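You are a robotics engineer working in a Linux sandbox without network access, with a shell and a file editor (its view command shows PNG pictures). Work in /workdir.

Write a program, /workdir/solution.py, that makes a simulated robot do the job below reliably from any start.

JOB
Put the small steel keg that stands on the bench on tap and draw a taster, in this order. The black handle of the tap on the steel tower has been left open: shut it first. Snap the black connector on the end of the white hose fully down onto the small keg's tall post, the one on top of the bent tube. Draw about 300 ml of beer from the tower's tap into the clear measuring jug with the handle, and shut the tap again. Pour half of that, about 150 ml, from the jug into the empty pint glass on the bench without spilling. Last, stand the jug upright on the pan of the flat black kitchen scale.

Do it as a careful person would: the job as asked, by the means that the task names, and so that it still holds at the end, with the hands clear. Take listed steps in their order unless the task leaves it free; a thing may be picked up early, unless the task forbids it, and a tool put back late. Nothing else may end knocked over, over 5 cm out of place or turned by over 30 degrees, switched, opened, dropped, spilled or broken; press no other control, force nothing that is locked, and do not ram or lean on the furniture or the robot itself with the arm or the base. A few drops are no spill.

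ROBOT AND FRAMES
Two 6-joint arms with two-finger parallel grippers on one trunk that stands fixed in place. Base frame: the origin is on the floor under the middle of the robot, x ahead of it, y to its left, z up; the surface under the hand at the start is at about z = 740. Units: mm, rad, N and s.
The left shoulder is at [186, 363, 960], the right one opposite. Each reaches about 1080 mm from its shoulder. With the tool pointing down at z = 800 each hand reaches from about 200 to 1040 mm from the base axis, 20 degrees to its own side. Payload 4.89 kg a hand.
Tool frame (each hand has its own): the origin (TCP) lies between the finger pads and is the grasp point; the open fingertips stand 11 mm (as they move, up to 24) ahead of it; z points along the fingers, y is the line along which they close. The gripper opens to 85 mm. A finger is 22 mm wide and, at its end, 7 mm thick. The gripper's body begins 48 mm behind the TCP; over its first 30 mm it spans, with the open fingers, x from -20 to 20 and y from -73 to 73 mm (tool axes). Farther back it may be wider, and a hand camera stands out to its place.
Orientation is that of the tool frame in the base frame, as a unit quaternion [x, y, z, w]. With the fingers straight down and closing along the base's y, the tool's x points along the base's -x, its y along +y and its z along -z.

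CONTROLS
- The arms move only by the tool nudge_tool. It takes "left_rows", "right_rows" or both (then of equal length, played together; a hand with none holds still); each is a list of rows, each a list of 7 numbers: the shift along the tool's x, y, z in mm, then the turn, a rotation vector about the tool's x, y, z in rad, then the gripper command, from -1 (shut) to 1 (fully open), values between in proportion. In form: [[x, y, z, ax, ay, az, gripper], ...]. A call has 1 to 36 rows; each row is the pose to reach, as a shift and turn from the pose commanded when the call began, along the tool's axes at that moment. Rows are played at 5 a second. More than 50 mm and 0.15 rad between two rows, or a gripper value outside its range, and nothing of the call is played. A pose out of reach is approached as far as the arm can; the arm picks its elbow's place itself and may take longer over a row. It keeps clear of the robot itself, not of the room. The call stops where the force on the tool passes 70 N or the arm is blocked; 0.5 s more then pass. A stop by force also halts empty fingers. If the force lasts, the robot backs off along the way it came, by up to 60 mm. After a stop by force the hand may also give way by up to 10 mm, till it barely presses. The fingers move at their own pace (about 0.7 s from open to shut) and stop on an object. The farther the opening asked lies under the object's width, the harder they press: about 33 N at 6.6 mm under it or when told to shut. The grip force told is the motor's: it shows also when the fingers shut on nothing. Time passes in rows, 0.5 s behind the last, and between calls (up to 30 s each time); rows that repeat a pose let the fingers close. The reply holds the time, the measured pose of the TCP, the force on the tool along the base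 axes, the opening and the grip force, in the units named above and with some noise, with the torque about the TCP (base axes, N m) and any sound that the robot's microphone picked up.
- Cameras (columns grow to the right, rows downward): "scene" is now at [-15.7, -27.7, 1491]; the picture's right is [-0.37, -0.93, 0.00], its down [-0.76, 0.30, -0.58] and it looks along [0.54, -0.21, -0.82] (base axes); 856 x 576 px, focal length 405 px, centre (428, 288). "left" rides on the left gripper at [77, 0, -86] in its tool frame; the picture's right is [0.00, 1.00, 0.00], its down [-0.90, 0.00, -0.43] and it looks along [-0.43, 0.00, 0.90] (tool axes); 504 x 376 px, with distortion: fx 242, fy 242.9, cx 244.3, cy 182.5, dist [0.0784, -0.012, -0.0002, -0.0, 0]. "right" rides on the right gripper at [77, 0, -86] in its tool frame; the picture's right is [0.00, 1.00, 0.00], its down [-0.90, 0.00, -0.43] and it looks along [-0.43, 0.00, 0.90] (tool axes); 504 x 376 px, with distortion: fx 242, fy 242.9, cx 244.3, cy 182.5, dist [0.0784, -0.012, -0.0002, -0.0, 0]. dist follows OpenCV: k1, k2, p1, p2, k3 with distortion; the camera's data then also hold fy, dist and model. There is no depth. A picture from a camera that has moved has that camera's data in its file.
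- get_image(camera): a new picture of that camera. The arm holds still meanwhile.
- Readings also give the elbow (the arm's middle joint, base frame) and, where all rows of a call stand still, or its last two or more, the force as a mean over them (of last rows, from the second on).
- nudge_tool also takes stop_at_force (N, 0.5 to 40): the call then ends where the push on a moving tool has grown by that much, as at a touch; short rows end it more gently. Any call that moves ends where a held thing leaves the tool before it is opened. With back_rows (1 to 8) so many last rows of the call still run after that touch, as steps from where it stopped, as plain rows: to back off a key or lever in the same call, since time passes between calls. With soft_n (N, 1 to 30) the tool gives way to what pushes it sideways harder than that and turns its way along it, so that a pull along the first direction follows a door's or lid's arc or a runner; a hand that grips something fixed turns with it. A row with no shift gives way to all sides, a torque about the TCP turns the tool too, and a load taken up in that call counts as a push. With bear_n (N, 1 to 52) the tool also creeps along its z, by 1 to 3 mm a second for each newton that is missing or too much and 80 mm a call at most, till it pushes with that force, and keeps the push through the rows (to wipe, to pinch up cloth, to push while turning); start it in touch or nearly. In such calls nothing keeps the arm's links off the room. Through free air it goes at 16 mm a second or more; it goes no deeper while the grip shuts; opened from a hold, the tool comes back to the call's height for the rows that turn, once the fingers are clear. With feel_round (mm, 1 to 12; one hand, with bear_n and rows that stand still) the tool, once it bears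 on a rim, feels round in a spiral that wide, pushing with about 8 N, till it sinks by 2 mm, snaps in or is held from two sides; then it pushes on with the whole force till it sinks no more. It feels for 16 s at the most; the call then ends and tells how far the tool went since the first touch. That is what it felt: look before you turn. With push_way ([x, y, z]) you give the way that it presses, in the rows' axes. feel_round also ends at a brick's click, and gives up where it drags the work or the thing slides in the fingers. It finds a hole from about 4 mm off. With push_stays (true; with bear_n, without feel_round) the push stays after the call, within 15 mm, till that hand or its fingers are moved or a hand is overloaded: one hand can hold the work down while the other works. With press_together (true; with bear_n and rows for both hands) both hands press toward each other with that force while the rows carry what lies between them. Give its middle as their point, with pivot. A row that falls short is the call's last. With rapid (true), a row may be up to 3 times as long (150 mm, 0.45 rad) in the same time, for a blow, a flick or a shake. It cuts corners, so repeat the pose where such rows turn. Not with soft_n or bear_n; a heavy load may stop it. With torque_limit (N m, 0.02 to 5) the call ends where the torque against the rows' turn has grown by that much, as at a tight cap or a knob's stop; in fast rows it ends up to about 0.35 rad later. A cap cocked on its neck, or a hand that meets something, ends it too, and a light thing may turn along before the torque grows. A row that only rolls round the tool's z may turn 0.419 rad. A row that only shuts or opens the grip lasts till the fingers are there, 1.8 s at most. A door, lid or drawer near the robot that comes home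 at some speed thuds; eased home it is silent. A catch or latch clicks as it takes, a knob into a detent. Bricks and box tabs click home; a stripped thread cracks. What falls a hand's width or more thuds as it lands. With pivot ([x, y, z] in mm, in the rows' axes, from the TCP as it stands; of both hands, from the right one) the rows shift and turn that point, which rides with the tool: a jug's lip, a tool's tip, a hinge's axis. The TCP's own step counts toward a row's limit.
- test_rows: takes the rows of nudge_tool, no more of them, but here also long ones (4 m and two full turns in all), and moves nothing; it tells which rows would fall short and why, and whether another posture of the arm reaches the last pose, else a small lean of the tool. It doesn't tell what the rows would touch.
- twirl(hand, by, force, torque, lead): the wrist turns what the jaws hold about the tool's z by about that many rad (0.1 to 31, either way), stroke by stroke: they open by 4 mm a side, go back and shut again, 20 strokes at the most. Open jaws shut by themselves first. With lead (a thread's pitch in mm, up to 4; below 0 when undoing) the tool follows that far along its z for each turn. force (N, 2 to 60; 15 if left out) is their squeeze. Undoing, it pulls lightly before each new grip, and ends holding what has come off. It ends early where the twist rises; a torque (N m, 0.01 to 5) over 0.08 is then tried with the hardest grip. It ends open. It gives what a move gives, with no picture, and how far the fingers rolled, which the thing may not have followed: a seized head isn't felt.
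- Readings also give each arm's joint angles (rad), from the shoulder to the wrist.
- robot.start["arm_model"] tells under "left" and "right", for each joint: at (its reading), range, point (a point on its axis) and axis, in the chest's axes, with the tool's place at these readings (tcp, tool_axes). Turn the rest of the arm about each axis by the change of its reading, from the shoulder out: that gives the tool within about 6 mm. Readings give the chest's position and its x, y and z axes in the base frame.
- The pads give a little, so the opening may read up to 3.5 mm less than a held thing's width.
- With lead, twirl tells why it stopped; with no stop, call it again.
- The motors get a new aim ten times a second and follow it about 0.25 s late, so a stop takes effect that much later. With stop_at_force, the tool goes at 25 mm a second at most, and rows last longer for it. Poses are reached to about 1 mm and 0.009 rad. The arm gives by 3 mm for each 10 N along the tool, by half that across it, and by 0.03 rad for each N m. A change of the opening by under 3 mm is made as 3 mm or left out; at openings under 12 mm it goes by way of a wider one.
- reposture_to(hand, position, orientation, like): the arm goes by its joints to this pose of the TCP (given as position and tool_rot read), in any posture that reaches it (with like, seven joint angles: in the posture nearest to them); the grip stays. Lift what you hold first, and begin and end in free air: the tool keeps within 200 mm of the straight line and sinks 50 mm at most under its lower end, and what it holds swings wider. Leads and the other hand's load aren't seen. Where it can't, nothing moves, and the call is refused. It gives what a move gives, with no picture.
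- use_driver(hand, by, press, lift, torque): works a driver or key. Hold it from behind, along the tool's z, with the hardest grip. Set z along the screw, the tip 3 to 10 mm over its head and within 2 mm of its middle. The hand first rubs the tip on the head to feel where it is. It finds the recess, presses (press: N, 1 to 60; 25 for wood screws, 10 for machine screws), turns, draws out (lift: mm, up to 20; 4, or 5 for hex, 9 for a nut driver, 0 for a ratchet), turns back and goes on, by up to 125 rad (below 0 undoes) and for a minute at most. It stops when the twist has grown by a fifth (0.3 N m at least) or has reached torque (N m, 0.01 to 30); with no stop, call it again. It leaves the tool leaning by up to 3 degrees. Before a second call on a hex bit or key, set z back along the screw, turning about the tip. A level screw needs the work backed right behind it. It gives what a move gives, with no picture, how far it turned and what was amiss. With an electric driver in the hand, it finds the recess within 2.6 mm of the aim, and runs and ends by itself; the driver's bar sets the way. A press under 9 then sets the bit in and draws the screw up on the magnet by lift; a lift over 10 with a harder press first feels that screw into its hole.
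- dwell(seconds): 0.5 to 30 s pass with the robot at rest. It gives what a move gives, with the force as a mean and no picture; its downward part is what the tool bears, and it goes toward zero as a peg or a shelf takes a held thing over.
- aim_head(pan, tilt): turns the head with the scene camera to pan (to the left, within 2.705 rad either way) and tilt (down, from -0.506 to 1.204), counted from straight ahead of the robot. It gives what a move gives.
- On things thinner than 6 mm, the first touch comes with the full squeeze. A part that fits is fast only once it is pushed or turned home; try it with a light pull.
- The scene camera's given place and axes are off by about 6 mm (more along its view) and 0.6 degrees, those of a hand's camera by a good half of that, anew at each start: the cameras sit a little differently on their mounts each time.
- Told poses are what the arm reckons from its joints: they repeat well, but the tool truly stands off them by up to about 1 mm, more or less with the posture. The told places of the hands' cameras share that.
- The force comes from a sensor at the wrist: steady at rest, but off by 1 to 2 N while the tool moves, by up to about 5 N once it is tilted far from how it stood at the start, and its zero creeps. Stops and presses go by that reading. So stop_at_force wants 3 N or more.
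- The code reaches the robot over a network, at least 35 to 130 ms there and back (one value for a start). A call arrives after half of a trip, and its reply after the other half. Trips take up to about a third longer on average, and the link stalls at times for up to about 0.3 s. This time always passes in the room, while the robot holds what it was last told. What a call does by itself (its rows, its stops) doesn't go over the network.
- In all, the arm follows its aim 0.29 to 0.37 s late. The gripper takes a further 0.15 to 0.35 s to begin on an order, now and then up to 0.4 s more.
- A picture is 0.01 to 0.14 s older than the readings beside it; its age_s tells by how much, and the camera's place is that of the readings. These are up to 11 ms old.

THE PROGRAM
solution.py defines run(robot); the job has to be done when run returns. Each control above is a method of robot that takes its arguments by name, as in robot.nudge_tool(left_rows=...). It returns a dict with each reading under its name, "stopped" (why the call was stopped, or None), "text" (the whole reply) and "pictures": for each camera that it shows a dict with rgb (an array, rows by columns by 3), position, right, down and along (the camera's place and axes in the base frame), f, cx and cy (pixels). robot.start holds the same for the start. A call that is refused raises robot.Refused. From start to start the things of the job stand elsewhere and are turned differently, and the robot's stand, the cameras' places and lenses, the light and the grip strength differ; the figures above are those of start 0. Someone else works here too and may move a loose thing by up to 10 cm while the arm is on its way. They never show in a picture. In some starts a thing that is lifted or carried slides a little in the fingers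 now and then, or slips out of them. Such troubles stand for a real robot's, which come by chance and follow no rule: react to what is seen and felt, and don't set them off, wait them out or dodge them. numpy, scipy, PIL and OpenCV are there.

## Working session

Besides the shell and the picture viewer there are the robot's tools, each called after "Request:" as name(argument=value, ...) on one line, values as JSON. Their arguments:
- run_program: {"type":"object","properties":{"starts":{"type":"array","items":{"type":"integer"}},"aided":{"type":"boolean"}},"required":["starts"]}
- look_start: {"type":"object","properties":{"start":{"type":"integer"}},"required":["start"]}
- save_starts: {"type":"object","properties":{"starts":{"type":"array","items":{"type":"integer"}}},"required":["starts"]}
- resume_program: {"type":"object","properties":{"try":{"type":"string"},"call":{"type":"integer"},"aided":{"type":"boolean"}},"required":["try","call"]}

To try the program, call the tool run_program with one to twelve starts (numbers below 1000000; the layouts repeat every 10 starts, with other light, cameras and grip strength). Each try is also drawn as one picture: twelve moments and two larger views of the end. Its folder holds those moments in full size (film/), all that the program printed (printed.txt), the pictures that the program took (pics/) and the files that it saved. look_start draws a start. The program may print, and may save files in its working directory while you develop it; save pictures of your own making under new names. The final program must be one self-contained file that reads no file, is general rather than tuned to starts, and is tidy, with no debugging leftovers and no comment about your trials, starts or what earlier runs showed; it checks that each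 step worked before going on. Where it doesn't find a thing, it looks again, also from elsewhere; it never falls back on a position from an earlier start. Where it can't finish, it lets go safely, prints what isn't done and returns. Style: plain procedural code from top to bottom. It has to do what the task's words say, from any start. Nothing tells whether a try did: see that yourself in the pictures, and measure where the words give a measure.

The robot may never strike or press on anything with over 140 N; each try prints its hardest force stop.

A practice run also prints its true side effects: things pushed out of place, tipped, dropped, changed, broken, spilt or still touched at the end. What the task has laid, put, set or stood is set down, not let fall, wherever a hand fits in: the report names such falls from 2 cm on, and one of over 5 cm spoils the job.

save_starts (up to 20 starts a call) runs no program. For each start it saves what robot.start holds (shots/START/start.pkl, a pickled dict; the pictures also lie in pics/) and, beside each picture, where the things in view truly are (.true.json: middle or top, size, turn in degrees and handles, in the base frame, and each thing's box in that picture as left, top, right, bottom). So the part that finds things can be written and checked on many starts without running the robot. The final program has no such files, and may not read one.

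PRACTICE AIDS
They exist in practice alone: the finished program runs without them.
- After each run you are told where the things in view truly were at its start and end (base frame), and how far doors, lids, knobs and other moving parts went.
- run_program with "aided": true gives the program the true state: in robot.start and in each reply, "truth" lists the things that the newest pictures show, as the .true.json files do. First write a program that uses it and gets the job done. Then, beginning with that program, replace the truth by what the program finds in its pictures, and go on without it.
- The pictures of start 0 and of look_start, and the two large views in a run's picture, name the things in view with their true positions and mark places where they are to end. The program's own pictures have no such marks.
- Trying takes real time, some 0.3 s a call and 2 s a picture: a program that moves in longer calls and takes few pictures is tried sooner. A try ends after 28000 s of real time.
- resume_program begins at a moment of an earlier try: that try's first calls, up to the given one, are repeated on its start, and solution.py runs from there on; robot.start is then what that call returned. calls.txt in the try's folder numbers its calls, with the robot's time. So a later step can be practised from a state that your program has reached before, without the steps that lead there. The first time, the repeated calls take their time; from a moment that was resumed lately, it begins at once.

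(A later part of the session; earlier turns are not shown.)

```bash
cd /workdir; ls runs | tail -30; cat runs/026_start133/log.txt | cut -c1-260; cat runs/026_start133/printed.txt | tail -20
```

```text
022_start102
022_start103
022_start104
022_start105
022_start106
022_start107
022_start108
022_start109
023_start110
023_start113
024_start110
024_start111
024_start112
024_start113
024_start114
024_start115
025_start116
025_start117
025_start118
025_start119
025_start121
025_start123
026_start118
026_start126
026_start127
026_start130
026_start131
026_start133
026_start44
026_start89
23 calibrate left [-0.82  0.9   3.15] 0.57
40 calibrate right [ 2.13  1.41 -2.75] 0.5
40 survey [606.73 -91.26 740.  ] 0.37 [ 918.26   98.19 1023.      0.01    0.56] 0.21
40 {'jug': (array([347.89, 286.27, 883.5 ]), 0.12610743744204742), 'glass': (array([192.01, 646.45, 889.  ]), -0.009215850371856231), 'scale': (array([ 437.55, -515.28,  758.  ,    0.01]), 0.3788359650468404)}
74 jug [347.89 286.27 885.  ] [349.17 288.15 740.     0.64] 0.63
80 glass [192.01 646.45 889.  ] [285.49 661.05 889.  ] 0.11
83 glass [192.01 646.45 889.  ] [102.17 526.33 889.  ] 0.01
87 glass [270. 590. 889.] [221.68 535.01 889.  ] 0.01
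90 glass [420. 590. 889.] [499.22 708.52 889.  ] 0.04
94 glass [270. 360. 889.] [221.9  468.18 889.  ] 0.01
98 glass [420. 360. 889.] [453.83 371.81 889.  ] 0.0
102 glass [570. 590. 889.] [456.12 496.11 889.  ] 0.04
106 glass [570. 360. 889.] [454.28 413.41 889.  ] 0.01
111 glass [270. 130. 889.] [176.54 115.81 889.  ] 0.14
118 glass [720. 590. 889.] [605.42 481.3  889.  ] 0.03
123 glass [420. 130. 889.] [338.83 231.27 889.  ] 0.02
128 glass [720. 360. 889.] [605.44 456.26 889.  ] 0.04
132 glass [570. 130. 889.] [636.64  83.39 889.  ] 0.02
138 glass [870. 590. 889.] [810.99 683.82 889.  ] 0.13
144 glass [870. 360. 889.] [778.9  254.22 889.  ] -0.02
148 glass [720. 130. 889.] [706.75 120.99 889.  ] 0.8
157 tap [ 918.3    98.61 1023.      0.      0.55] 0.52
168 tap shift [-0.    0.43  0.  ] 18.8
171 shut p [919.9, 100.0, 1102.9] F [-4.8, 2.6, 3.0] w 18.8  
178 tapangle [ 917.61   98.83 1023.36    0.     -0.01] 0.67
205 postfar [ 577.66 -119.43 1209.45   -0.22   -0.17] 0.61
221 post [ 576.15 -124.22 1211.59   -0.22   -0.2 ] 0.65
233 connector [ 471.06 -296.94  752.7 ] [ 487.85 -298.9   752.7    -3.14    0.      0.  ] 0.62
241 plugnear [ 488.88 -300.14  752.7    -3.15    0.      0.  ] 0.58
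247 touch p [486.4, -300.2, 761.5] F [-0.2, -0.4, 0.0] w 47.2 row 10 (right hand):  change 
250 grip [-2.48  0.   12.1   0.    0.    3.14]
252 plughand [-1.06] 0.73 [-2.48  0.   12.1   0.    0.    3.14] [0.52]
257 plughand [-0.86] 0.88 [-2.48  0.   12.1   0.    0.    3.14] [0.32]
261 plughand [-2.43] 0.87 [-4.91  0.   12.1   0.    0.    3.14] [0.4]
262 postheld [ 576.06 -123.91 1211.77   -0.22   -0.2 ] 0.76
287 feel p [583.2, -130.1, 1201.7] F [0.2, 1.2, -1.5] w 25.6 row 10 (right hand): it sank and bears again, or is held from two sides; the commanded pose is now the measured one ['heard: snap']
287 depth 24.71
293 seated [-9.25  0.25  0.05 -0.    0.    2.93] 0.64
293 seated depth 19.25
304 glass [706.75 120.99 889.  ] [706.59 121.12 889.  ] 0.82
309 jug [349.17 288.15 885.  ] [349.34 288.01 740.     0.64] 0.64
309 here {1: 87.0, -1: 87.0} onward [40, 40]
314 jugnear [-0.67  0.07  0.  ] 0.58
324 held [1.5  0.27 0.04 0.   0.   0.  ] 0.74
326 contents 89.75
326 tray heading 130.05
330 held [ 1.36  0.18  0.34  0.   -0.01  0.  ] 0.75
334 held [1.53 0.16 0.06 0.   0.02 0.  ] 0.71
336 held [ 1.49  0.07 -0.09  0.    0.01  0.  ] 0.65
340 set p [814.1, 175.4, 871.1] F [0.0, -0.9, 1.6] w 49.2 row 8 (left hand):  changed  
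346 jugnear [-0.95  1.94  0.  ] 0.64
352 watch [-0.55 -2.23  0.  ] 0.12
358 tap shift [-0.    0.46  0.  ] 18.8
366 flow time 6.4
374 tapangle [ 917.31   98.55 1023.4     0.     -0.01] 0.68
378 glass [706.59 121.12 889.  ] [706.69 121.13 889.  ] 0.81
383 jug [863.2  117.79 903.  ] [860.87 116.95 758.     2.28] 0.61
383 here {1: 20.086908849870923, -1: -11.446912845776083} onward [30.48469974706572, 9.735711009747291]
394 jugnear [2.15 0.51 0.  ] 0.72
404 held [ 1.42  0.16 -0.5   0.   -0.01  0.  ] 0.71
406 contents 364.97
408 held [ 1.47  0.23 -0.41  0.   -0.    0.  ] 0.71
408 pour heading 310.0 30.74
412 held [ 1.65  0.23 -2.27  0.   -0.07  0.  ] 0.81
415 held [ 1.44  0.21 -3.22  0.   -0.04  0.  ] 0.85
418 held [ 1.3   0.47 -6.28  0.   -0.07  0.  ] 0.89
420 watch [-0.52  2.68  0.  ] 0.73
426 held [  1.21   0.43 -15.25   0.    -0.07   0.  ] 0.84
431 set p [594.9, 200.1, 867.0] F [0.1, -0.7, -1.8] w 45.6 row 8 (left hand):  changed  
434 rested [569.17 124.72 740.  ] 72
438 glass [706.69 121.13 889.  ] [706.66 121.08 889.  ] 0.83
442 jug [569.17 124.72 885.  ] [568.9  126.54 740.     1.03] 0.83
442 here {1: 42.95562192242437, -1: 30.0} onward [30.530295119099797, 9.706798154421392]
448 jugnear [-1.27 -0.01  0.  ] 0.82
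458 held [ 1.39  0.05  1.12  0.   -0.04  0.  ] 0.72
460 contents 369.05
460 pour heading 300.0 18.8
463 CARRYSTOP p [631.1, 149.0, 1039.7] F [0.6, -0.6, -0.2] w 4.4 row 11 (left hand): the held thing left the tool; ['heard: thud']
463 GONE p [631.1, 149.0, 1039.7] F [0.6, -0.6, -0.2] w 4.4 row 11 (left hand): the held thing left the tool; ['heard: thud']
469 glass [706.66 121.08 889.  ] [708.71 122.64 889.  ] 0.81
473 jug [556.6  139.37 885.  ] [481.89 213.15 758.    -2.16] -0.0
476 jug [556.6  139.37 885.  ] [433.55 263.47 758.     2.36] 0.06
479 jug [570. 130. 885.] [470.44 244.72 740.    -0.03] 0.07
483 jug [420. 130. 885.] [297.25 236.89 758.     2.35] 0.02
488 jug [720. 130. 885.] [828.62 112.59 740.     2.31] 0.06
492 jug [570. 360. 885.] [639.31 310.59 740.    -3.06] 0.13
495 jug [639.31 310.59 885.  ] [564.62 421.12 740.     2.22] 0.09
504 jug [ 570. -100.  885.] [546.75 -37.71 740.     3.09] 0.05
513 jug [420. 360. 885.] [311.16 474.14 740.     2.42] 0.04
517 jug [720. 360. 885.] [684.84 310.94 740.    -3.23] 0.1
526 jug [ 420. -100.  885.] [531.91 -28.22 758.    -1.04] 0.0
532 jug [270. 130. 885.] [180.63 113.72 740.    -0.79] 0.03
538 jug [ 720. -100.  885.] [606.52 -68.94 758.    -2.87] 0.05
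546 jug [870. 130. 885.] [853.81 198.83 740.     0.92] 0.09
553 jug [270. 360. 885.] [202.55 481.72 740.     2.46] 0.08
559 jug [ 270. -100.  885.] [185.69 -50.1  758.    -0.71] 0.03
566 jug [870. 360. 885.] [804.13 268.85 740.     2.25] 0.08
575 jug [ 870. -100.  885.] [888.2    2.5  740.    -2.29] 0.02
584 jug [570. 590. 885.] [459.48 694.63 758.     2.44] 0.07
588 jug [420. 590. 885.] [314.22 536.13 758.    -0.05] 0.05
592 jug [720. 590. 885.] [619.75 538.87 740.    -0.56] -0.0
598 jug [270. 590. 885.] [200.67 523.61 740.    -2.34] -0.02
604 jug [870. 590. 885.] [750.53 665.73 758.    -0.57] 0.13
610 jug [750.53 665.73 885.  ] [834.03 660.99 740.    -0.97] 0.01
610  p [789.3, 680.2, 1054.4] F [-0.1, -1.6, 0.7] w 74.4  
610  p [328.4, -429.2, 1329.1] F [0.4, -0.6, -1.2] w 55.2  
Stopped: the jug is not to be found. Not done: pour half into the glass; stand the jug on the scale.
```

```bash
cd /workdir; cat runs/026_start131/log.txt | cut -c1-260; cat runs/026_start131/printed.txt | tail -20
```

```text
21 calibrate left [ 4.45  3.49 -3.56] 0.54
38 calibrate right [-5.68 -1.78  3.17] 0.52
38 survey [508.66 -45.18 740.  ] 0.32 [ 817.51  147.06 1023.     -0.      0.56] 0.3
38 {'jug': (array([277.25, 169.68, 883.5 ]), 0.14080141048238734), 'glass': (array([434.34, 498.33, 889.  ]), 0.28369922637939454), 'scale': (array([ 338.62, -468.92,  758.  ,   -0.  ]), 0.32805411020914715)}
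72 jug [277.25 169.68 885.  ] [277.74 173.33 740.    -0.05] 0.76
77 glass [434.34 498.33 889.  ] [436.07 499.46 889.  ] 0.85
87 tap [ 818.67  147.85 1023.      0.02    0.57] 0.44
97 tap shift [-0.02  1.05  0.  ] 18.7
100 shut p [819.5, 149.1, 1101.2] F [-10.3, 3.8, 2.3] w 18.7  
107 tapangle [ 817.59  150.04 1023.02    0.02    0.  ] 0.68
122 postfar [ 476.98  -74.37 1207.31   -0.23   -0.17] 0.68
138 post [ 479.56  -74.17 1211.93   -0.21   -0.18] 0.65
149 connector [ 375.3 -250.8  752.7] [ 390.17 -249.46  752.7    -3.15    0.      0.  ] 0.63
156 plugnear [ 389.95 -250.32  752.7    -3.16    0.      0.  ] 0.61
162 touch p [387.3, -250.6, 761.5] F [0.5, 0.2, 0.1] w 47.3 row 9 (right hand):  changed 
165 grip [-2.84  0.   11.9   0.    0.    3.14]
166 plughand [-0.07] 0.74 [-2.84  0.   11.9   0.    0.    3.14] [0.53]
171 plughand [-0.89] 0.88 [-2.84  0.   11.9   0.    0.    3.14] [0.32]
175 plughand [-3.39] 0.85 [-6.24  0.   11.9   0.    0.    3.14] [0.41]
176 postheld [ 479.93  -74.97 1211.92   -0.21   -0.18] 0.57
198 feel p [484.2, -82.4, 1224.7] F [2.0, -2.9, -0.1] w 25.5  
198 depth 3.47
200 plughand [0.03] 0.85 [-6.24  0.   11.9   0.    0.    3.14] [0.41]
222 feel p [484.1, -82.2, 1224.7] F [-0.8, -5.2, 3.2] w 25.5  
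222 depth 3.48
224 plughand [0.11] 0.85 [-6.24  0.   11.9   0.    0.    3.14] [0.41]
240 feel p [487.5, -75.2, 1190.1] F [3.2, -5.3, 1.1] w 25.2  ['heard: snap']
240 depth 38.7
246 seated [-9.86  0.69 -0.07 -0.01  0.    3.04] 0.61
246 seated depth 19.86
255 glass [436.07 499.46 889.  ] [436.01 499.27 889.  ] 0.86
260 jug [277.74 173.33 885.  ] [277.95 173.36 740.    -0.05] 0.77
260 here {1: 68.11410886043635, -1: 38.82944925745642} onward [40, 40]
265 jugnear [0.52 1.74 0.  ] 0.84
274 held [  1.15   0.44 -17.92   0.    -0.08   0.  ] 0.88
276 held [  1.49   0.1  -17.73   0.    -0.1    0.  ] 0.88
281 set p [437.6, 166.4, 868.6] F [0.1, 0.6, 0.4] w 48.3 row 9 (left hand):  changed  
285 rested [357.74 171.08 740.  ] -3
288 jug [357.74 171.08 885.  ] [357.4  171.12 740.    -0.1 ] 0.83
288 here {1: 41.05990148339211, -1: -9.841567793301152} onward [40, 40]
294 jugnear [1.19 2.04 0.  ] 0.84
304 held [ 1.48  0.05 -2.53  0.    0.    0.  ] 0.83
305 contents 45.91
305 tray heading 160.97
308 held [ 1.43  0.31 -1.71  0.   -0.03  0.  ] 0.76
311 held [ 1.76  0.04 -1.52  0.   -0.04  0.  ] 0.73
313 held [ 1.36  0.12 -2.24  0.   -0.01  0.  ] 0.73
316 held [ 1.35  0.15 -2.14  0.   -0.01  0.  ] 0.74
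319 set p [683.9, 180.9, 871.8] F [0.8, -0.6, 1.0] w 49.3 row 9 (left hand):  changed  
325 jugnear [ 1.05 -0.22  0.  ] 0.74
331 watch [-2.77 -1.42  0.  ] 0.13
338 tap shift [-0.    0.06  0.  ] 18.7
346 flow time 6.3
353 tapangle [ 817.49  150.03 1023.01    0.02    0.  ] 0.67
358 glass [436.01 499.27 889.  ] [435.97 499.36 889.  ] 0.86
364 jug [758.92 155.17 903.  ] [756.65 160.51 758.     2.78] 0.65
364 here {1: 21.943514244301532, -1: 21.899947611238076} onward [53.11876099952636, 53.11876099952636]
376 jugnear [ 1.81 -5.31  0.  ] 0.76
385 held [ 1.63  0.01 -0.18  0.   -0.03  0.  ] 0.74
387 contents 348.66
388 held [ 1.67 -0.04 -0.19  0.   -0.04  0.  ] 0.74
388 pour heading 190.0 59.83
391 held [ 1.55  0.16 -0.46  0.   -0.02  0.  ] 0.76
394 held [ 1.45  0.08 -0.69  0.   -0.02  0.  ] 0.75
395 watch [5.23 1.26 0.  ] 0.76
397 held [ 1.23  0.22 -3.52  0.   -0.07  0.  ] 0.78
401 held [ 1.04  0.26 -3.49  0.   -0.07  0.  ] 0.85
402 held [ 1.32  0.16 -3.32  0.   -0.08  0.  ] 0.87
404 held [ 1.21  0.38 -3.4   0.   -0.07  0.  ] 0.87
406 held [ 1.22  0.37 -3.44  0.   -0.07  0.  ] 0.87
408 held [ 1.27  0.39 -3.42  0.   -0.06  0.  ] 0.87
410 held [ 1.22  0.34 -3.48  0.   -0.07  0.  ] 0.87
411 held [ 1.23  0.37 -3.5   0.   -0.07  0.  ] 0.87
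426 poured 87.67
431 held [ 1.33  0.31 -6.03  0.   -0.07  0.  ] 0.88
435 set p [200.5, 18.4, 861.1] F [0.3, 0.3, -1.9] w 49.0 row 7 (left hand):  changed  
439 rested [277.74  31.08 740.  ] -170
447 scale [ 338.62 -468.92  758.  ] [ 339.85 -469.44  758.     -0.01] 0.74
454 jug [277.74  31.08 885.  ] [277.86  28.36 740.    -2.98] 0.83
454 here {1: 37.01088536841516, -1: 37.01088536841516} onward [40, 40]
459 jugnear [ 0.23 -0.94  0.  ] 0.84
468 held [ 1.36  0.16 -0.81  0.   -0.01  0.  ] 0.76
470 contents 219.2
474 CARRYSTOP p [168.2, -169.7, 887.5] F [-0.5, -0.5, -0.8] w 0.0 row 10 (right hand): the held thing left the tool 
474 GONE p [168.2, -169.7, 887.5] F [-0.5, -0.5, -0.8] w 0.0 row 10 (right hand): the held thing left the tool 
481 scale [ 339.85 -469.44  758.  ] [ 340.01 -469.69  758.     -0.01] 0.73
488 jug [ 243.32 -158.53  885.  ] [ 123.99 -191.8   740.      2.86] 0.01
491 jug [ 243.32 -158.53  885.  ] [128.07 -95.55 740.     1.87] 0.0
496 jug [ 270. -130.  885.] [ 313.15 -225.47  758.      2.32] 0.04
504 jug [ 420. -130.  885.] [317.48 -96.23 758.    -2.51] 0.02
509 jug [ 270. -360.  885.] [ 176.04 -443.02  758.     -2.46] 0.03
515 jug [270. 100. 885.] [200.63  45.49 740.     2.45] 0.03
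523 jug [ 420. -360.  885.] [ 304.27 -439.66  740.     -0.53] 0.02
530 jug [420. 100. 885.] [298.18 -15.53 740.     0.02] 0.15
534 jug [298.18 -15.53 885.  ] [410.81 -56.84 758.     3.05] 0.1
542 jug [ 570. -130.  885.] [ 637.04 -174.74  740.     -0.67] -0.04
546 jug [ 570. -360.  885.] [ 443.29 -261.38  758.     -0.01] 0.06
553 jug [570. 100. 885.] [677.08  14.86 758.    -2.27] 0.19
561 jug [677.08  14.86 885.  ] [566.27 -13.02 740.     2.62] 0.01
569 jug [ 270. -590.  885.] [ 146.35 -477.39  758.     -0.3 ] 0.11
572 jug [ 420. -590.  885.] [ 315.6  -499.2   758.     -0.05] 0.06
579 jug [ 720. -130.  885.] [ 598.35 -248.65  740.      0.07] 0.07
582 jug [ 720. -360.  885.] [ 633.96 -343.43  758.      2.39] 0.03
586 jug [ 570. -590.  885.] [ 472.14 -555.23  740.      0.05] 0.06
593 jug [720. 100. 885.] [740.61 210.94 758.     2.27] 0.1
597 jug [ 870. -130.  885.] [937.67 -36.58 740.     0.13] 0.02
602 jug [ 720. -590.  885.] [ 645.41 -484.76  758.     -0.98] 0.01
607 jug [ 870. -360.  885.] [ 786.38 -284.94  740.      0.65] -0.02
612 jug [870. 100. 885.] [919.57 192.26 758.    -0.95] 0.01
618 jug [ 870. -590.  885.] [ 768.12 -605.61  758.     -2.54] -0.01
618  p [336.4, 432.4, 1326.5] F [0.4, 0.7, 0.1] w 72.1  
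618  p [830.0, -645.3, 1097.3] F [0.0, -0.1, -1.4] w 75.1  
Stopped: the jug is not to be found. Not done: stand the jug on the scale.
```

```bash
cd /workdir; cat src/d_steps.py
```

```text
# ---------------------------------------------------------------- the tap

def tap_pose(angle):
    pivot, axes = found['tap']
    lever = axes @ turn(-Y, angle)
    return pivot + TAP_GRIP * lever[:, 2], lever @ frame([np.cos(1.0), 0, -np.sin(1.0)], -Z)


def tap_swing(start, end):
    return [tap_pose(angle) for angle in np.linspace(start, end, 7)[1:]]


def reach_for_tap(robot, angle):
    place, axes = tap_pose(angle)
    grips['left'] = 0.3
    require(travel(robot, 'left', place - 75 * axes[:, 2], axes), 'there is no way to the tap')
    trim(robot, 'left')


def grip_tap(robot, angle):
    """Grips the handle, and corrects the tap's place by the sideways force. If it misses, the hand draws back."""
    place, axes = tap_pose(angle)
    if glide(robot, 'left', place, stop_at_force=12):
        free = force('left')
        set_grip(robot, 'left', 0)
        if 12 < readings['left_width'] < 28:
            shift = np.clip((force('left') - free) @ axes[:, 1] / 6.7, -5, 5) * axes[:, 1]
            log('tap shift', shift, readings['left_width'])
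            found['tap'] = found['tap'][0] + shift, found['tap'][1]
            return True
    show('left', 'TAP MISSED')
    let_go(robot, 'left')
    return False


def let_go(robot, hand):
    """Opens the fingers and draws the hand straight back."""
    set_grip(robot, hand, 55)
    place, axes = aims[hand]
    glide(robot, hand, place - 75 * axes[:, 2])


def shut_tap(robot, angle):
    for _ in range(5):
        if angle < 0.06:
            obstacles.pop('open handle', None)
            return
        reach_for_tap(robot, angle)
        if grip_tap(robot, angle):
            play(robot, 'left', tap_swing(angle, TAP_SHUT) + [tap_pose(TAP_SHUT)])
            show('left', 'shut')
            let_go(robot, 'left')
            angle = tap_angle(robot)
        else:
            angle = find_tap(robot)
    raise RuntimeError('the tap does not shut')


def run_tap(robot, millilitres):
    """With the handle in the fingers: opens the tap, and shuts it when so much has run."""
    wide, rows = TAP_OPEN - 0.03, round((millilitres / FLOW - TAP_LAG) * 5)
    opened = play(robot, 'left', tap_swing(0, wide))
    t = readings['time_s']
    play(robot, 'left', [aims['left']] * rows + tap_swing(wide, TAP_SHUT) if opened else [tap_pose(TAP_SHUT)])
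    log('flow time', readings['time_s'] - t)
    let_go(robot, 'left')
    shut_tap(robot, tap_angle(robot))
    return opened


# ---------------------------------------------------------------- the connector

def plug_pose(height, aside=(0, 0)):
    """The tool's pose that holds the connector's mouth this far above the post's tip."""
    (tip, axis), axes = found['post'], insert_axes()
    return tip + (height + COLLAR) * axis + axes[:, 1:] @ aside - axes @ found['grip'][:3], axes


def plug_grip_pose():
    figures = found['plug']
    return figures[:3] + 3 * heading(figures[3]) + 14 * Z, frame(-Z, heading(figures[3]))


def take_plug(robot):
    """Picks the connector off the bench by its collar, with the camera toward its top. False if that failed."""
    find_plug(robot)
    grips['right'] = 0.1
    place, axes = plug_grip_pose()
    require(travel(robot, 'right', place + 55 * Z, axes), 'there is no way to the connector')
    trim(robot, 'right')
    if not plug_is_there(robot):
        return False
    place, axes = plug_grip_pose()
    glide(robot, 'right', place + 25 * Z, axes)
    if glide(robot, 'right', place + 2 * Z, step=8, stop_at_force=10):
        glide(robot, 'right', place - 10 * Z, step=1, stop_at_force=4)
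    show('right', 'touch')
    if pose('right')[0][2] > place[2] + 6:
        return False
    glide(robot, 'right', pose('right')[0] + 3 * Z, axes)
    set_grip(robot, 'right', 0)
    collar = axes.T @ (found['plug'][:3] - pose('right')[0])
    found['grip'] = np.array([collar[0], 0, collar[2], 0, 0, np.pi - found['plug'][5]])
    log('grip', found['grip'])
    loads['right'] = PLUG_BALLS
    return glide(robot, 'right', aims['right'][0] + 35 * Z) and plug_is_held(robot)


def plug_is_held(robot):
    """Looks how the connector sits in the fingers now. False if it has gone or has slid too far to be pushed on."""
    figures = plug_in_hand(robot)
    if figures is None:
        return False
    found['grip'] = figures
    return figures[0] > -12 and figures[2] < 19


def low_beside_keg():
    """The tool's pose with the connector upright, low over the place where it lay."""
    away = unit((found['plug'][:3] - found['keg']) * [1, 1, 0])
    return found['keg'] + max(240, (found['plug'][:3] - found['keg']) @ away) * away + 170 * Z, insert_axes()


def bring_plug(robot):
    """Stands the connector up while it is still low over the bench, then lifts it over the post."""
    return (travel(robot, 'right', *low_beside_keg()) and plug_is_held(robot)
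            and travel(robot, 'right', *plug_pose(45)) and plug_is_held(robot))


def post_is_there(robot):
    view = picture(robot, 'right')
    keep('postheld', view)
    view.pop('opening')
    figures, fit = match([view], tip_model, post_figures(), [4, 4, 0, 0, 0], [1, 1, 0.3, 0, 0])
    log('postheld', figures, fit)
    return fit > 0.35


def seat_plug(robot):
    """Feels for the post with the connector's mouth and pushes it home. True once the snap is heard."""
    axis = found['post'][1]

    def depth():
        return (plug_pose(0)[0] - pose('right')[0]) @ axis

    if not post_is_there(robot):
        return False
    for aside in ((0, 0), (0, 0), (0, 3.5), (0, -3.5), (3, 0), (-3, 0)):
        glide(robot, 'right', *plug_pose(25, aside))
        glide(robot, 'right', *plug_pose(4, aside), step=8)
        trim(robot, 'right')
        way = (aims['right'][1].T @ -axis).tolist()
        play(robot, 'right', [aims['right']] * 10, bear_n=10, feel_round=3, push_way=way)
        show('right', 'feel'); log('depth', depth())
        for push in (24, 30):
            if 'snap' not in readings['text'] and depth() > 4 and readings['right_width'] > 17:
                play(robot, 'right', [aims['right']] * 20, bear_n=push, push_way=way)
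                show('right', 'push'); log('depth', depth())
        if 'snap' in readings['text']:
            return True
        glide(robot, 'right', aims['right'][0] + (depth() + 35) * axis, step=8)
        if not plug_is_held(robot):
            return False
    return False


def put_plug_back(robot):
    """Lays the connector, if it is still in the fingers, where it was taken from, and frees the hand."""
    if 'right' in loads and readings['right_width'] > 17:
        place, axes = plug_grip_pose()
        if aims['right'][0][2] > place[2] + 100:
            travel(robot, 'right', *low_beside_keg())
        if travel(robot, 'right', place + 45 * Z, axes):
            glide(robot, 'right', place - 5 * Z, step=4, stop_at_force=5)
    loads.pop('right', None)
    let_go(robot, 'right')


def connect_keg(robot):
    for _ in range(5):
        if 'post' not in found:
            find_post(robot)
            require(park(robot, 'right'), 'the right arm cannot get out of the way')
        if take_plug(robot) and bring_plug(robot):
            if seat_plug(robot):
                break
            put_plug_back(robot)
            found.pop('post')
        else:
            put_plug_back(robot)
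        show('right', 'AGAIN')
    else:
        raise RuntimeError('the connector does not go onto the post')
    (tip, axis), across = found['post'], aims['right'][1][:, 1]
    loads.pop('right')
    let_go(robot, 'right')
    hose = tip + 80 * across * np.cos(found['grip'][5])
    obstacles['post'][1:] = [(*(tip + 20 * axis)[:2], 25, 0, tip[2] + 45), (*hose[:2], 55, 0, tip[2] + 30)]
    depth = plug_depth(robot)
    log('seated depth', depth)
    require(depth is not None and depth > PLUG_DEPTH - 5, 'the connector does not sit on the post')
    park(robot, 'right')


# ---------------------------------------------------------------- handling the jug

def fresh_hold(side):
    """The tool's pose in the jug's frame: one finger inside the rim, the other outside the handle."""
    return JUG_GRIP, frame(-Z, side * Y)


def hold_pose(foot, axes, hold):
    return foot + axes @ hold[0], axes @ hold[1]


def standing(foot, angle):
    return foot, turn(Z, angle)


def jug_load(hold):
    return np.column_stack([(JUG_BALLS[:, :3] - hold[0]) @ hold[1], JUG_BALLS[:, 3]])


def room_for(hand, jug_poses, hold, ignore=()):
    """The least gap while the hand holds the jug at these poses in turn."""
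    path = [inverse(hand, *hold_pose(foot, axes, hold)) for foot, axes in jug_poses]
    if any(q is None for q in path) or (len(path) > 1 and np.abs(np.diff(path, axis=0)).max() > 0.5):
        return -np.inf
    return min(clearance(hand, q, jug_load(hold), ('jug', *ignore)) for q in path)


def over_jug(foot, angle, side):
    return hold_pose(*standing(foot + 80 * Z + 25 * heading(angle), angle), fresh_hold(side))


def room_to_grip(hand, foot, angle, side):
    return min(clearance(hand, inverse(hand, *tool), None, ['jug'])
               for tool in (over_jug(foot, angle, side), hold_pose(*standing(foot, angle), fresh_hold(side))))


def grams_borne(robot, hand):
    return -note(robot.dwell(seconds=1.0))[hand + '_mean force'][2] / 0.00981


def take_jug(robot, hand, onward=lambda hold: 40):
    """Grips the jug from the side with most room, here and onward, and lifts it. False if it is not held well."""
    grips[hand] = 0.75
    find_jug(robot, hand)
    foot, angle = found['jug']
    here = {side: room_to_grip(hand, foot, angle, side) for side in (1, -1)}
    log('here', here, 'onward', [onward(fresh_hold(side)) for side in (1, -1)])
    sides = sorted(here, key=lambda side: -min(2 * here[side], onward(fresh_hold(side))) - 0.01 * here[side])
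    found['side'] = next((side for side in sides if here[side] > 0 and travel(robot, hand, *over_jug(foot, angle, side))), 0)
    require(found['side'], 'there is no way to the jug')
    trim(robot, hand)
    if not jug_is_there(robot, hand):
        return False
    found['hold'] = fresh_hold(found['side'])
    place, axes = hold_pose(*standing(*found['jug']), found['hold'])
    glide(robot, hand, place + 60 * Z, axes)
    empty = grams_borne(robot, hand)
    if glide(robot, hand, place, step=15, stop_at_force=8):
        set_grip(robot, hand, 0)
    if not 42 < readings[hand + '_width'] < 56:
        show(hand, 'MISSED')
        set_grip(robot, hand, 75)
        glide(robot, hand, place + 80 * Z)
        return False
    obstacles.pop('jug')
    loads[hand] = jug_load(found['hold'])
    if not carry(robot, hand, line(aims[hand], (place + 24 * Z, axes), 10)):
        return False
    found['contents'] = grams_borne(robot, hand) - empty - JUG_GRAMS
    log('contents', found['contents'])
    return True


def carry(robot, hand, poses):
    """Moves the jug in short legs with a look at it after each. False once it has slid too far or has gone."""
    if poses is None:
        return False
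    for leg in np.array_split(np.arange(len(poses)), -(-len(poses) // 12)):
        went = play(robot, hand, [poses[k] for k in leg])
        hold = jug_in_hand(robot, hand)
        if not went: show(hand, 'CARRYSTOP')
        if hold is None:
            return False
        found['hold'], loads[hand] = hold, jug_load(hold)
        if not went or hold[0][2] - JUG_GRIP[2] > 9:
            return False
    return True


def lower_jug(robot, hand, foot, angle):
    """Sets the jug down from just above this place, by touch, and takes the hand off it. False if nothing bears it."""
    place, axes = hold_pose(*standing(foot, angle), found['hold'])
    if glide(robot, hand, place + 8 * Z, axes, step=5, stop_at_force=7):
        if glide(robot, hand, place - 20 * Z, step=2, stop_at_force=7) and readings[hand + '_width'] > 35:
            show(hand, 'NO TOUCH')
            glide(robot, hand, place + 40 * Z)
            return False
    show(hand, 'set')
    set_grip(robot, hand, 72)
    loads.pop(hand)
    glide(robot, hand, aims[hand][0] + 60 * Z)
    mark_jug(foot, angle)
    return True


def free_spots(hand, near, taker):
    """Places and headings on bare bench where the hand can stand the jug and the taker can grip it, nearest first."""
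    spots = found['spots']
    now = aims[hand][1] @ found['hold'][1].T @ X
    for foot in spots[np.argsort(np.linalg.norm(spots - near, axis=1))]:
        for swing in (0, 0.5, -0.5, 1, -1, 1.6, -1.6, 2.3, -2.3):
            angle = np.arctan2(now[1], now[0]) + swing
            if (room_for(hand, [standing(foot + 50 * Z, angle)], found['hold']) > 30
                    and max(room_to_grip(taker, foot, angle, side) for side in (1, -1)) > 30):
                yield foot, angle
                break


def rest_jug(robot, hand, near=None, taker=None):
    """Frees the hand: stands the jug on the nearest free place or, if it has gone from the fingers, draws back."""
    if hand not in loads:
        return
    for foot, angle in free_spots(hand, aims[hand][0] if near is None else near, taker or hand):
        if readings[hand + '_width'] < 35:
            break
        if travel(robot, hand, *hold_pose(*standing(foot + 40 * Z, angle), found['hold']), step=35):
            found['hold'] = jug_in_hand(robot, hand) or found['hold']
            if readings[hand + '_width'] > 35 and lower_jug(robot, hand, foot, angle):
                log('rested', foot, round(np.degrees(angle)))
                return
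    require(readings[hand + '_width'] < 35, 'there is no free place for the jug')
    show(hand, 'GONE')
    loads.pop(hand)
    below = aims[hand][0] - aims[hand][1] @ found['hold'][1].T @ JUG_GRIP
    mark_jug(np.array([*below[:2], BENCH]), found['jug'][1])
    glide(robot, hand, aims[hand][0] + 80 * Z)


# ---------------------------------------------------------------- drawing and pouring

def under_tap(angle, out):
    """The jug's foot with the spout over its far half, or drawn out from there by its handle."""
    pivot, axes = found['tap']
    return (pivot - SPOUT_AHEAD * axes[:, 0]) * [1, 1, 0] + (22 + out) * heading(angle) + (BENCH + TRAY_HEIGHT) * Z


def tray_heading():
    """The heading of the jug's handle that leaves most room to push the jug under the spout and to take it out."""
    def room(angle):
        way = [standing(under_tap(angle, out) + 60 * Z, angle) for out in (0, 50, 100)]
        return min(room_for('left', way, found['hold'], ['spout', 'tap']), room_for('left', way[2:], found['hold']))

    return max(tap_yaw() + np.radians(np.arange(100, 230, 10)), key=room)


def jug_to_tray(robot):
    for _ in range(8):
        if take_jug(robot, 'left'):
            angle = tray_heading()
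            log('tray heading', np.degrees(angle))

            def at(out, rise):
                return hold_pose(*standing(under_tap(angle, out) + rise * Z, angle), found['hold'])

            if (carry(robot, 'left', route_to('left', *at(100, 45), 35))
                    and carry(robot, 'left', line(aims['left'], at(75, 22), 25) + line(at(75, 22), at(0, 22), 20))
                    and lower_jug(robot, 'left', under_tap(angle, 0), angle)):
                glide(robot, 'left', *over_jug(*found['jug'], found['side']))
                if jug_is_there(robot, 'left'):
                    return
        rest_jug(robot, 'left')
    raise RuntimeError('the jug does not stand under the tap')


def draw_beer(robot):
    find_glass(robot)
    jug_to_tray(robot)
    for attempt in range(5):
        foot = found['jug'][0]
        reach_for_tap(robot, 0)
        if attempt < 1 and not rim_is_there(robot, JUG_RADIUS, foot + (JUG_HEIGHT - 1.5) * Z, 0.08):
            find_jug(robot, 'left')
            if np.linalg.norm(found['jug'][0] - foot) > 10:
                jug_to_tray(robot)
        elif grip_tap(robot, 0) and run_tap(robot, TASTER):
            return
        else:
            shut_tap(robot, find_tap(robot))
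    raise RuntimeError('the tap does not open')


def pour_pose(angle, tilt):
    """The jug's pose, its handle along angle, tilted by so many degrees with its lip at the glass."""
    axes = turn(Z, angle) @ turn(Y, -np.radians(tilt))
    back = np.interp(tilt, [0, 20, 40, 52, 62, 90], [-10, 10, 20, 14, 12, 10])
    rise = np.interp(tilt, [0, 20, 40, 52, 62, 90], [196, 131, 63, 37, 29, 25])
    return found['glass'] + back * heading(angle) + rise * Z - axes @ [-JUG_LIP, 0, JUG_HEIGHT], axes


def tilted(angle, tilts):
    return [hold_pose(*pour_pose(angle, tilt), found['hold']) for tilt in tilts]


def leave_tray(robot):
    (foot, angle), (place, axes) = found['jug'], aims['left']
    return foot[2] < BENCH + 5 or carry(robot, 'left', line((place, axes), (place + 95 * heading(angle), axes), 20))


def pour_heading(hold):
    """The room for the pour, and the heading of the jug's handle that gives it."""
    rooms = {angle: room_for('left', [pour_pose(angle, tilt) for tilt in range(0, 80, 7)], hold, ['glass'])
             for angle in np.radians(np.arange(0, 360, 10))}
    angle = max(rooms, key=lambda a: min(rooms[a], 50) + 3 * np.cos(a - found['jug'][1]))
    return rooms[angle], angle


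def glass_is_there(robot, angle):
    """Holds the jug aside, near where the pour begins, so that the hand's camera sees the glass past it."""
    start, looks = inverse('left', *tilted(angle, [0])[0]), []
    for height in (190, 270):
        for swing in np.arange(24) * np.pi / 12:
            axes = turn(Z, swing) @ found['hold'][1]
            place = found['glass'] - axes @ [CAMERA_AT[0] + 10, 25 * found['side'], height]
            q = inverse('left', place, axes)
            if clearance('left', q, loads['left']) > 30:
                looks.append((np.abs(q - start).sum() + height / 100, place, axes))
    return (bool(looks) and carry(robot, 'left', route_to('left', *min(looks, key=lambda look: look[0])[1:], 35))
            and rim_is_there(robot, GLASS_RADIUS, found['glass'], 0.2))


def pour(robot, angle):
    """Tilts the jug over the glass until only half of the taster can stay in it. False if that was broken off."""
    tilt, done, before = 0, False, grams_borne(robot, 'left')
    for goal in (25, 50, 56, 60, 63, 66, HALF_TILT):
        tilts, tilt = np.linspace(tilt, goal, 6)[1:], goal
        if not carry(robot, 'left', tilted(angle, tilts)):
            break
    else:
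        note(robot.dwell(seconds=8))
        done = True
    play(robot, 'left', tilted(angle, np.linspace(tilt, 0, int(tilt / 4) + 2)[1:]))
    found['poured'] = found.get('poured', 0) + before - grams_borne(robot, 'left')
    log('poured', found['poured'])
    return done


def pour_half(robot):
    for attempt in range(8):
        find_glass(robot)
        if take_jug(robot, 'left', lambda hold: pour_heading(hold)[0]) and leave_tray(robot):
            require('poured' in found or found['contents'] > TASTER / 2, 'the jug is too light to hold the taster')
            room, angle = pour_heading(found['hold'])
            log('pour heading', np.degrees(angle), room)
            require(room > 0, 'there is no room to pour')
            if ((attempt > 2 or glass_is_there(robot, angle))
                    and carry(robot, 'left', route_to('left', *tilted(angle, [0])[0], 35)) and pour(robot, angle)):
                return
        rest_jug(robot, 'left')
    raise RuntimeError('the pour was broken off too often')


def jug_to_scale(robot):
    rest_jug(robot, 'left', BETWEEN_ARMS, 'right')
    park(robot, 'left')
    for _ in range(8):
        find_scale(robot)
        if take_jug(robot, 'right'):
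            pan, now = pan_centre(), found['jug'][1]
            angle = max(np.arange(24) * np.pi / 12, key=lambda a: 3 * np.cos(a - now) + min(
                40, room_for('right', [standing(pan + 50 * Z, a)], found['hold'])))
            if (carry(robot, 'right', route_to('right', *hold_pose(*standing(pan + 45 * Z, angle), found['hold']), 35))
                    and scale_is_there(robot) and lower_jug(robot, 'right', pan, angle) and jug_is_on_scale(robot)):
                return
        rest_jug(robot, 'right')
    raise RuntimeError('the jug is not on the scale')
```

```bash
cd /workdir; ls runs/026_start131 runs/026_start131/film; cat runs/026_start131/calls.txt | awk '$0 ~ / (46[0-9]|47[0-9])\./' | cut -c1-250 | head -40; head -5 runs/026_start131/calls.txt
```

```text
runs/026_start131:
calls.txt
d000.png
d001.png
d002.png
d003.png
d004.png
d005.png
d006.png
d007.png
d008.png
d009.png
d010.png
d011.png
d012.png
d013.png
d014.png
d015.png
d016.png
d017.png
d018.png
d019.png
d020.png
d021.png
d022.png
d023.png
d024.png
d025.png
d026.png
d027.png
d028.png
d029.png
d030.png
d031.png
d032.png
d033.png
d034.png
d035.png
d036.png
d037.png
d038.png
d039.png
d040.png
d041.png
d042.png
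d043.png
d044.png
d045.png
d046.png
d047.png
d048.png
d049.png
d050.png
d051.png
d052.png
d053.png
d054.png
d055.png
d056.png
d057.png
d058.png
d059.png
d060.png
d061.png
d062.png
d063.png
d064.png
d065.png
d066.png
d067.png
d068.png
d069.png
d070.png
d071.png
d072.png
d073.png
d074.png
d075.png
d076.png
d077.png
d078.png
d079.png
d080.png
d081.png
d082.png
d083.png
d084.png
d085.png
d086.png
d087.png
data.pkl
film
film.png
log.txt
pics
printed.txt
solution.py

runs/026_start131/film:
00_0s.png
01_24s.png
02_71s.png
03_97s.png
04_127s.png
05_163s.png
06_222s.png
07_283s.png
08_353s.png
09_443s.png
10_522s.png
11_624s.png
241 460.3 s nudge_tool
242 461.8 s dwell
243 465.1 s nudge_tool
244 467.2 s nudge_tool
245 468.4 s nudge_tool
246 468.5 s get_image
247 470.1 s dwell
248 473.7 s nudge_tool
249 475.3 s nudge_tool
250 479.9 s nudge_tool
1 2.4 s nudge_tool
2 5.4 s nudge_tool
3 6.8 s nudge_tool
4 8.0 s nudge_tool
5 9.1 s dwell
```

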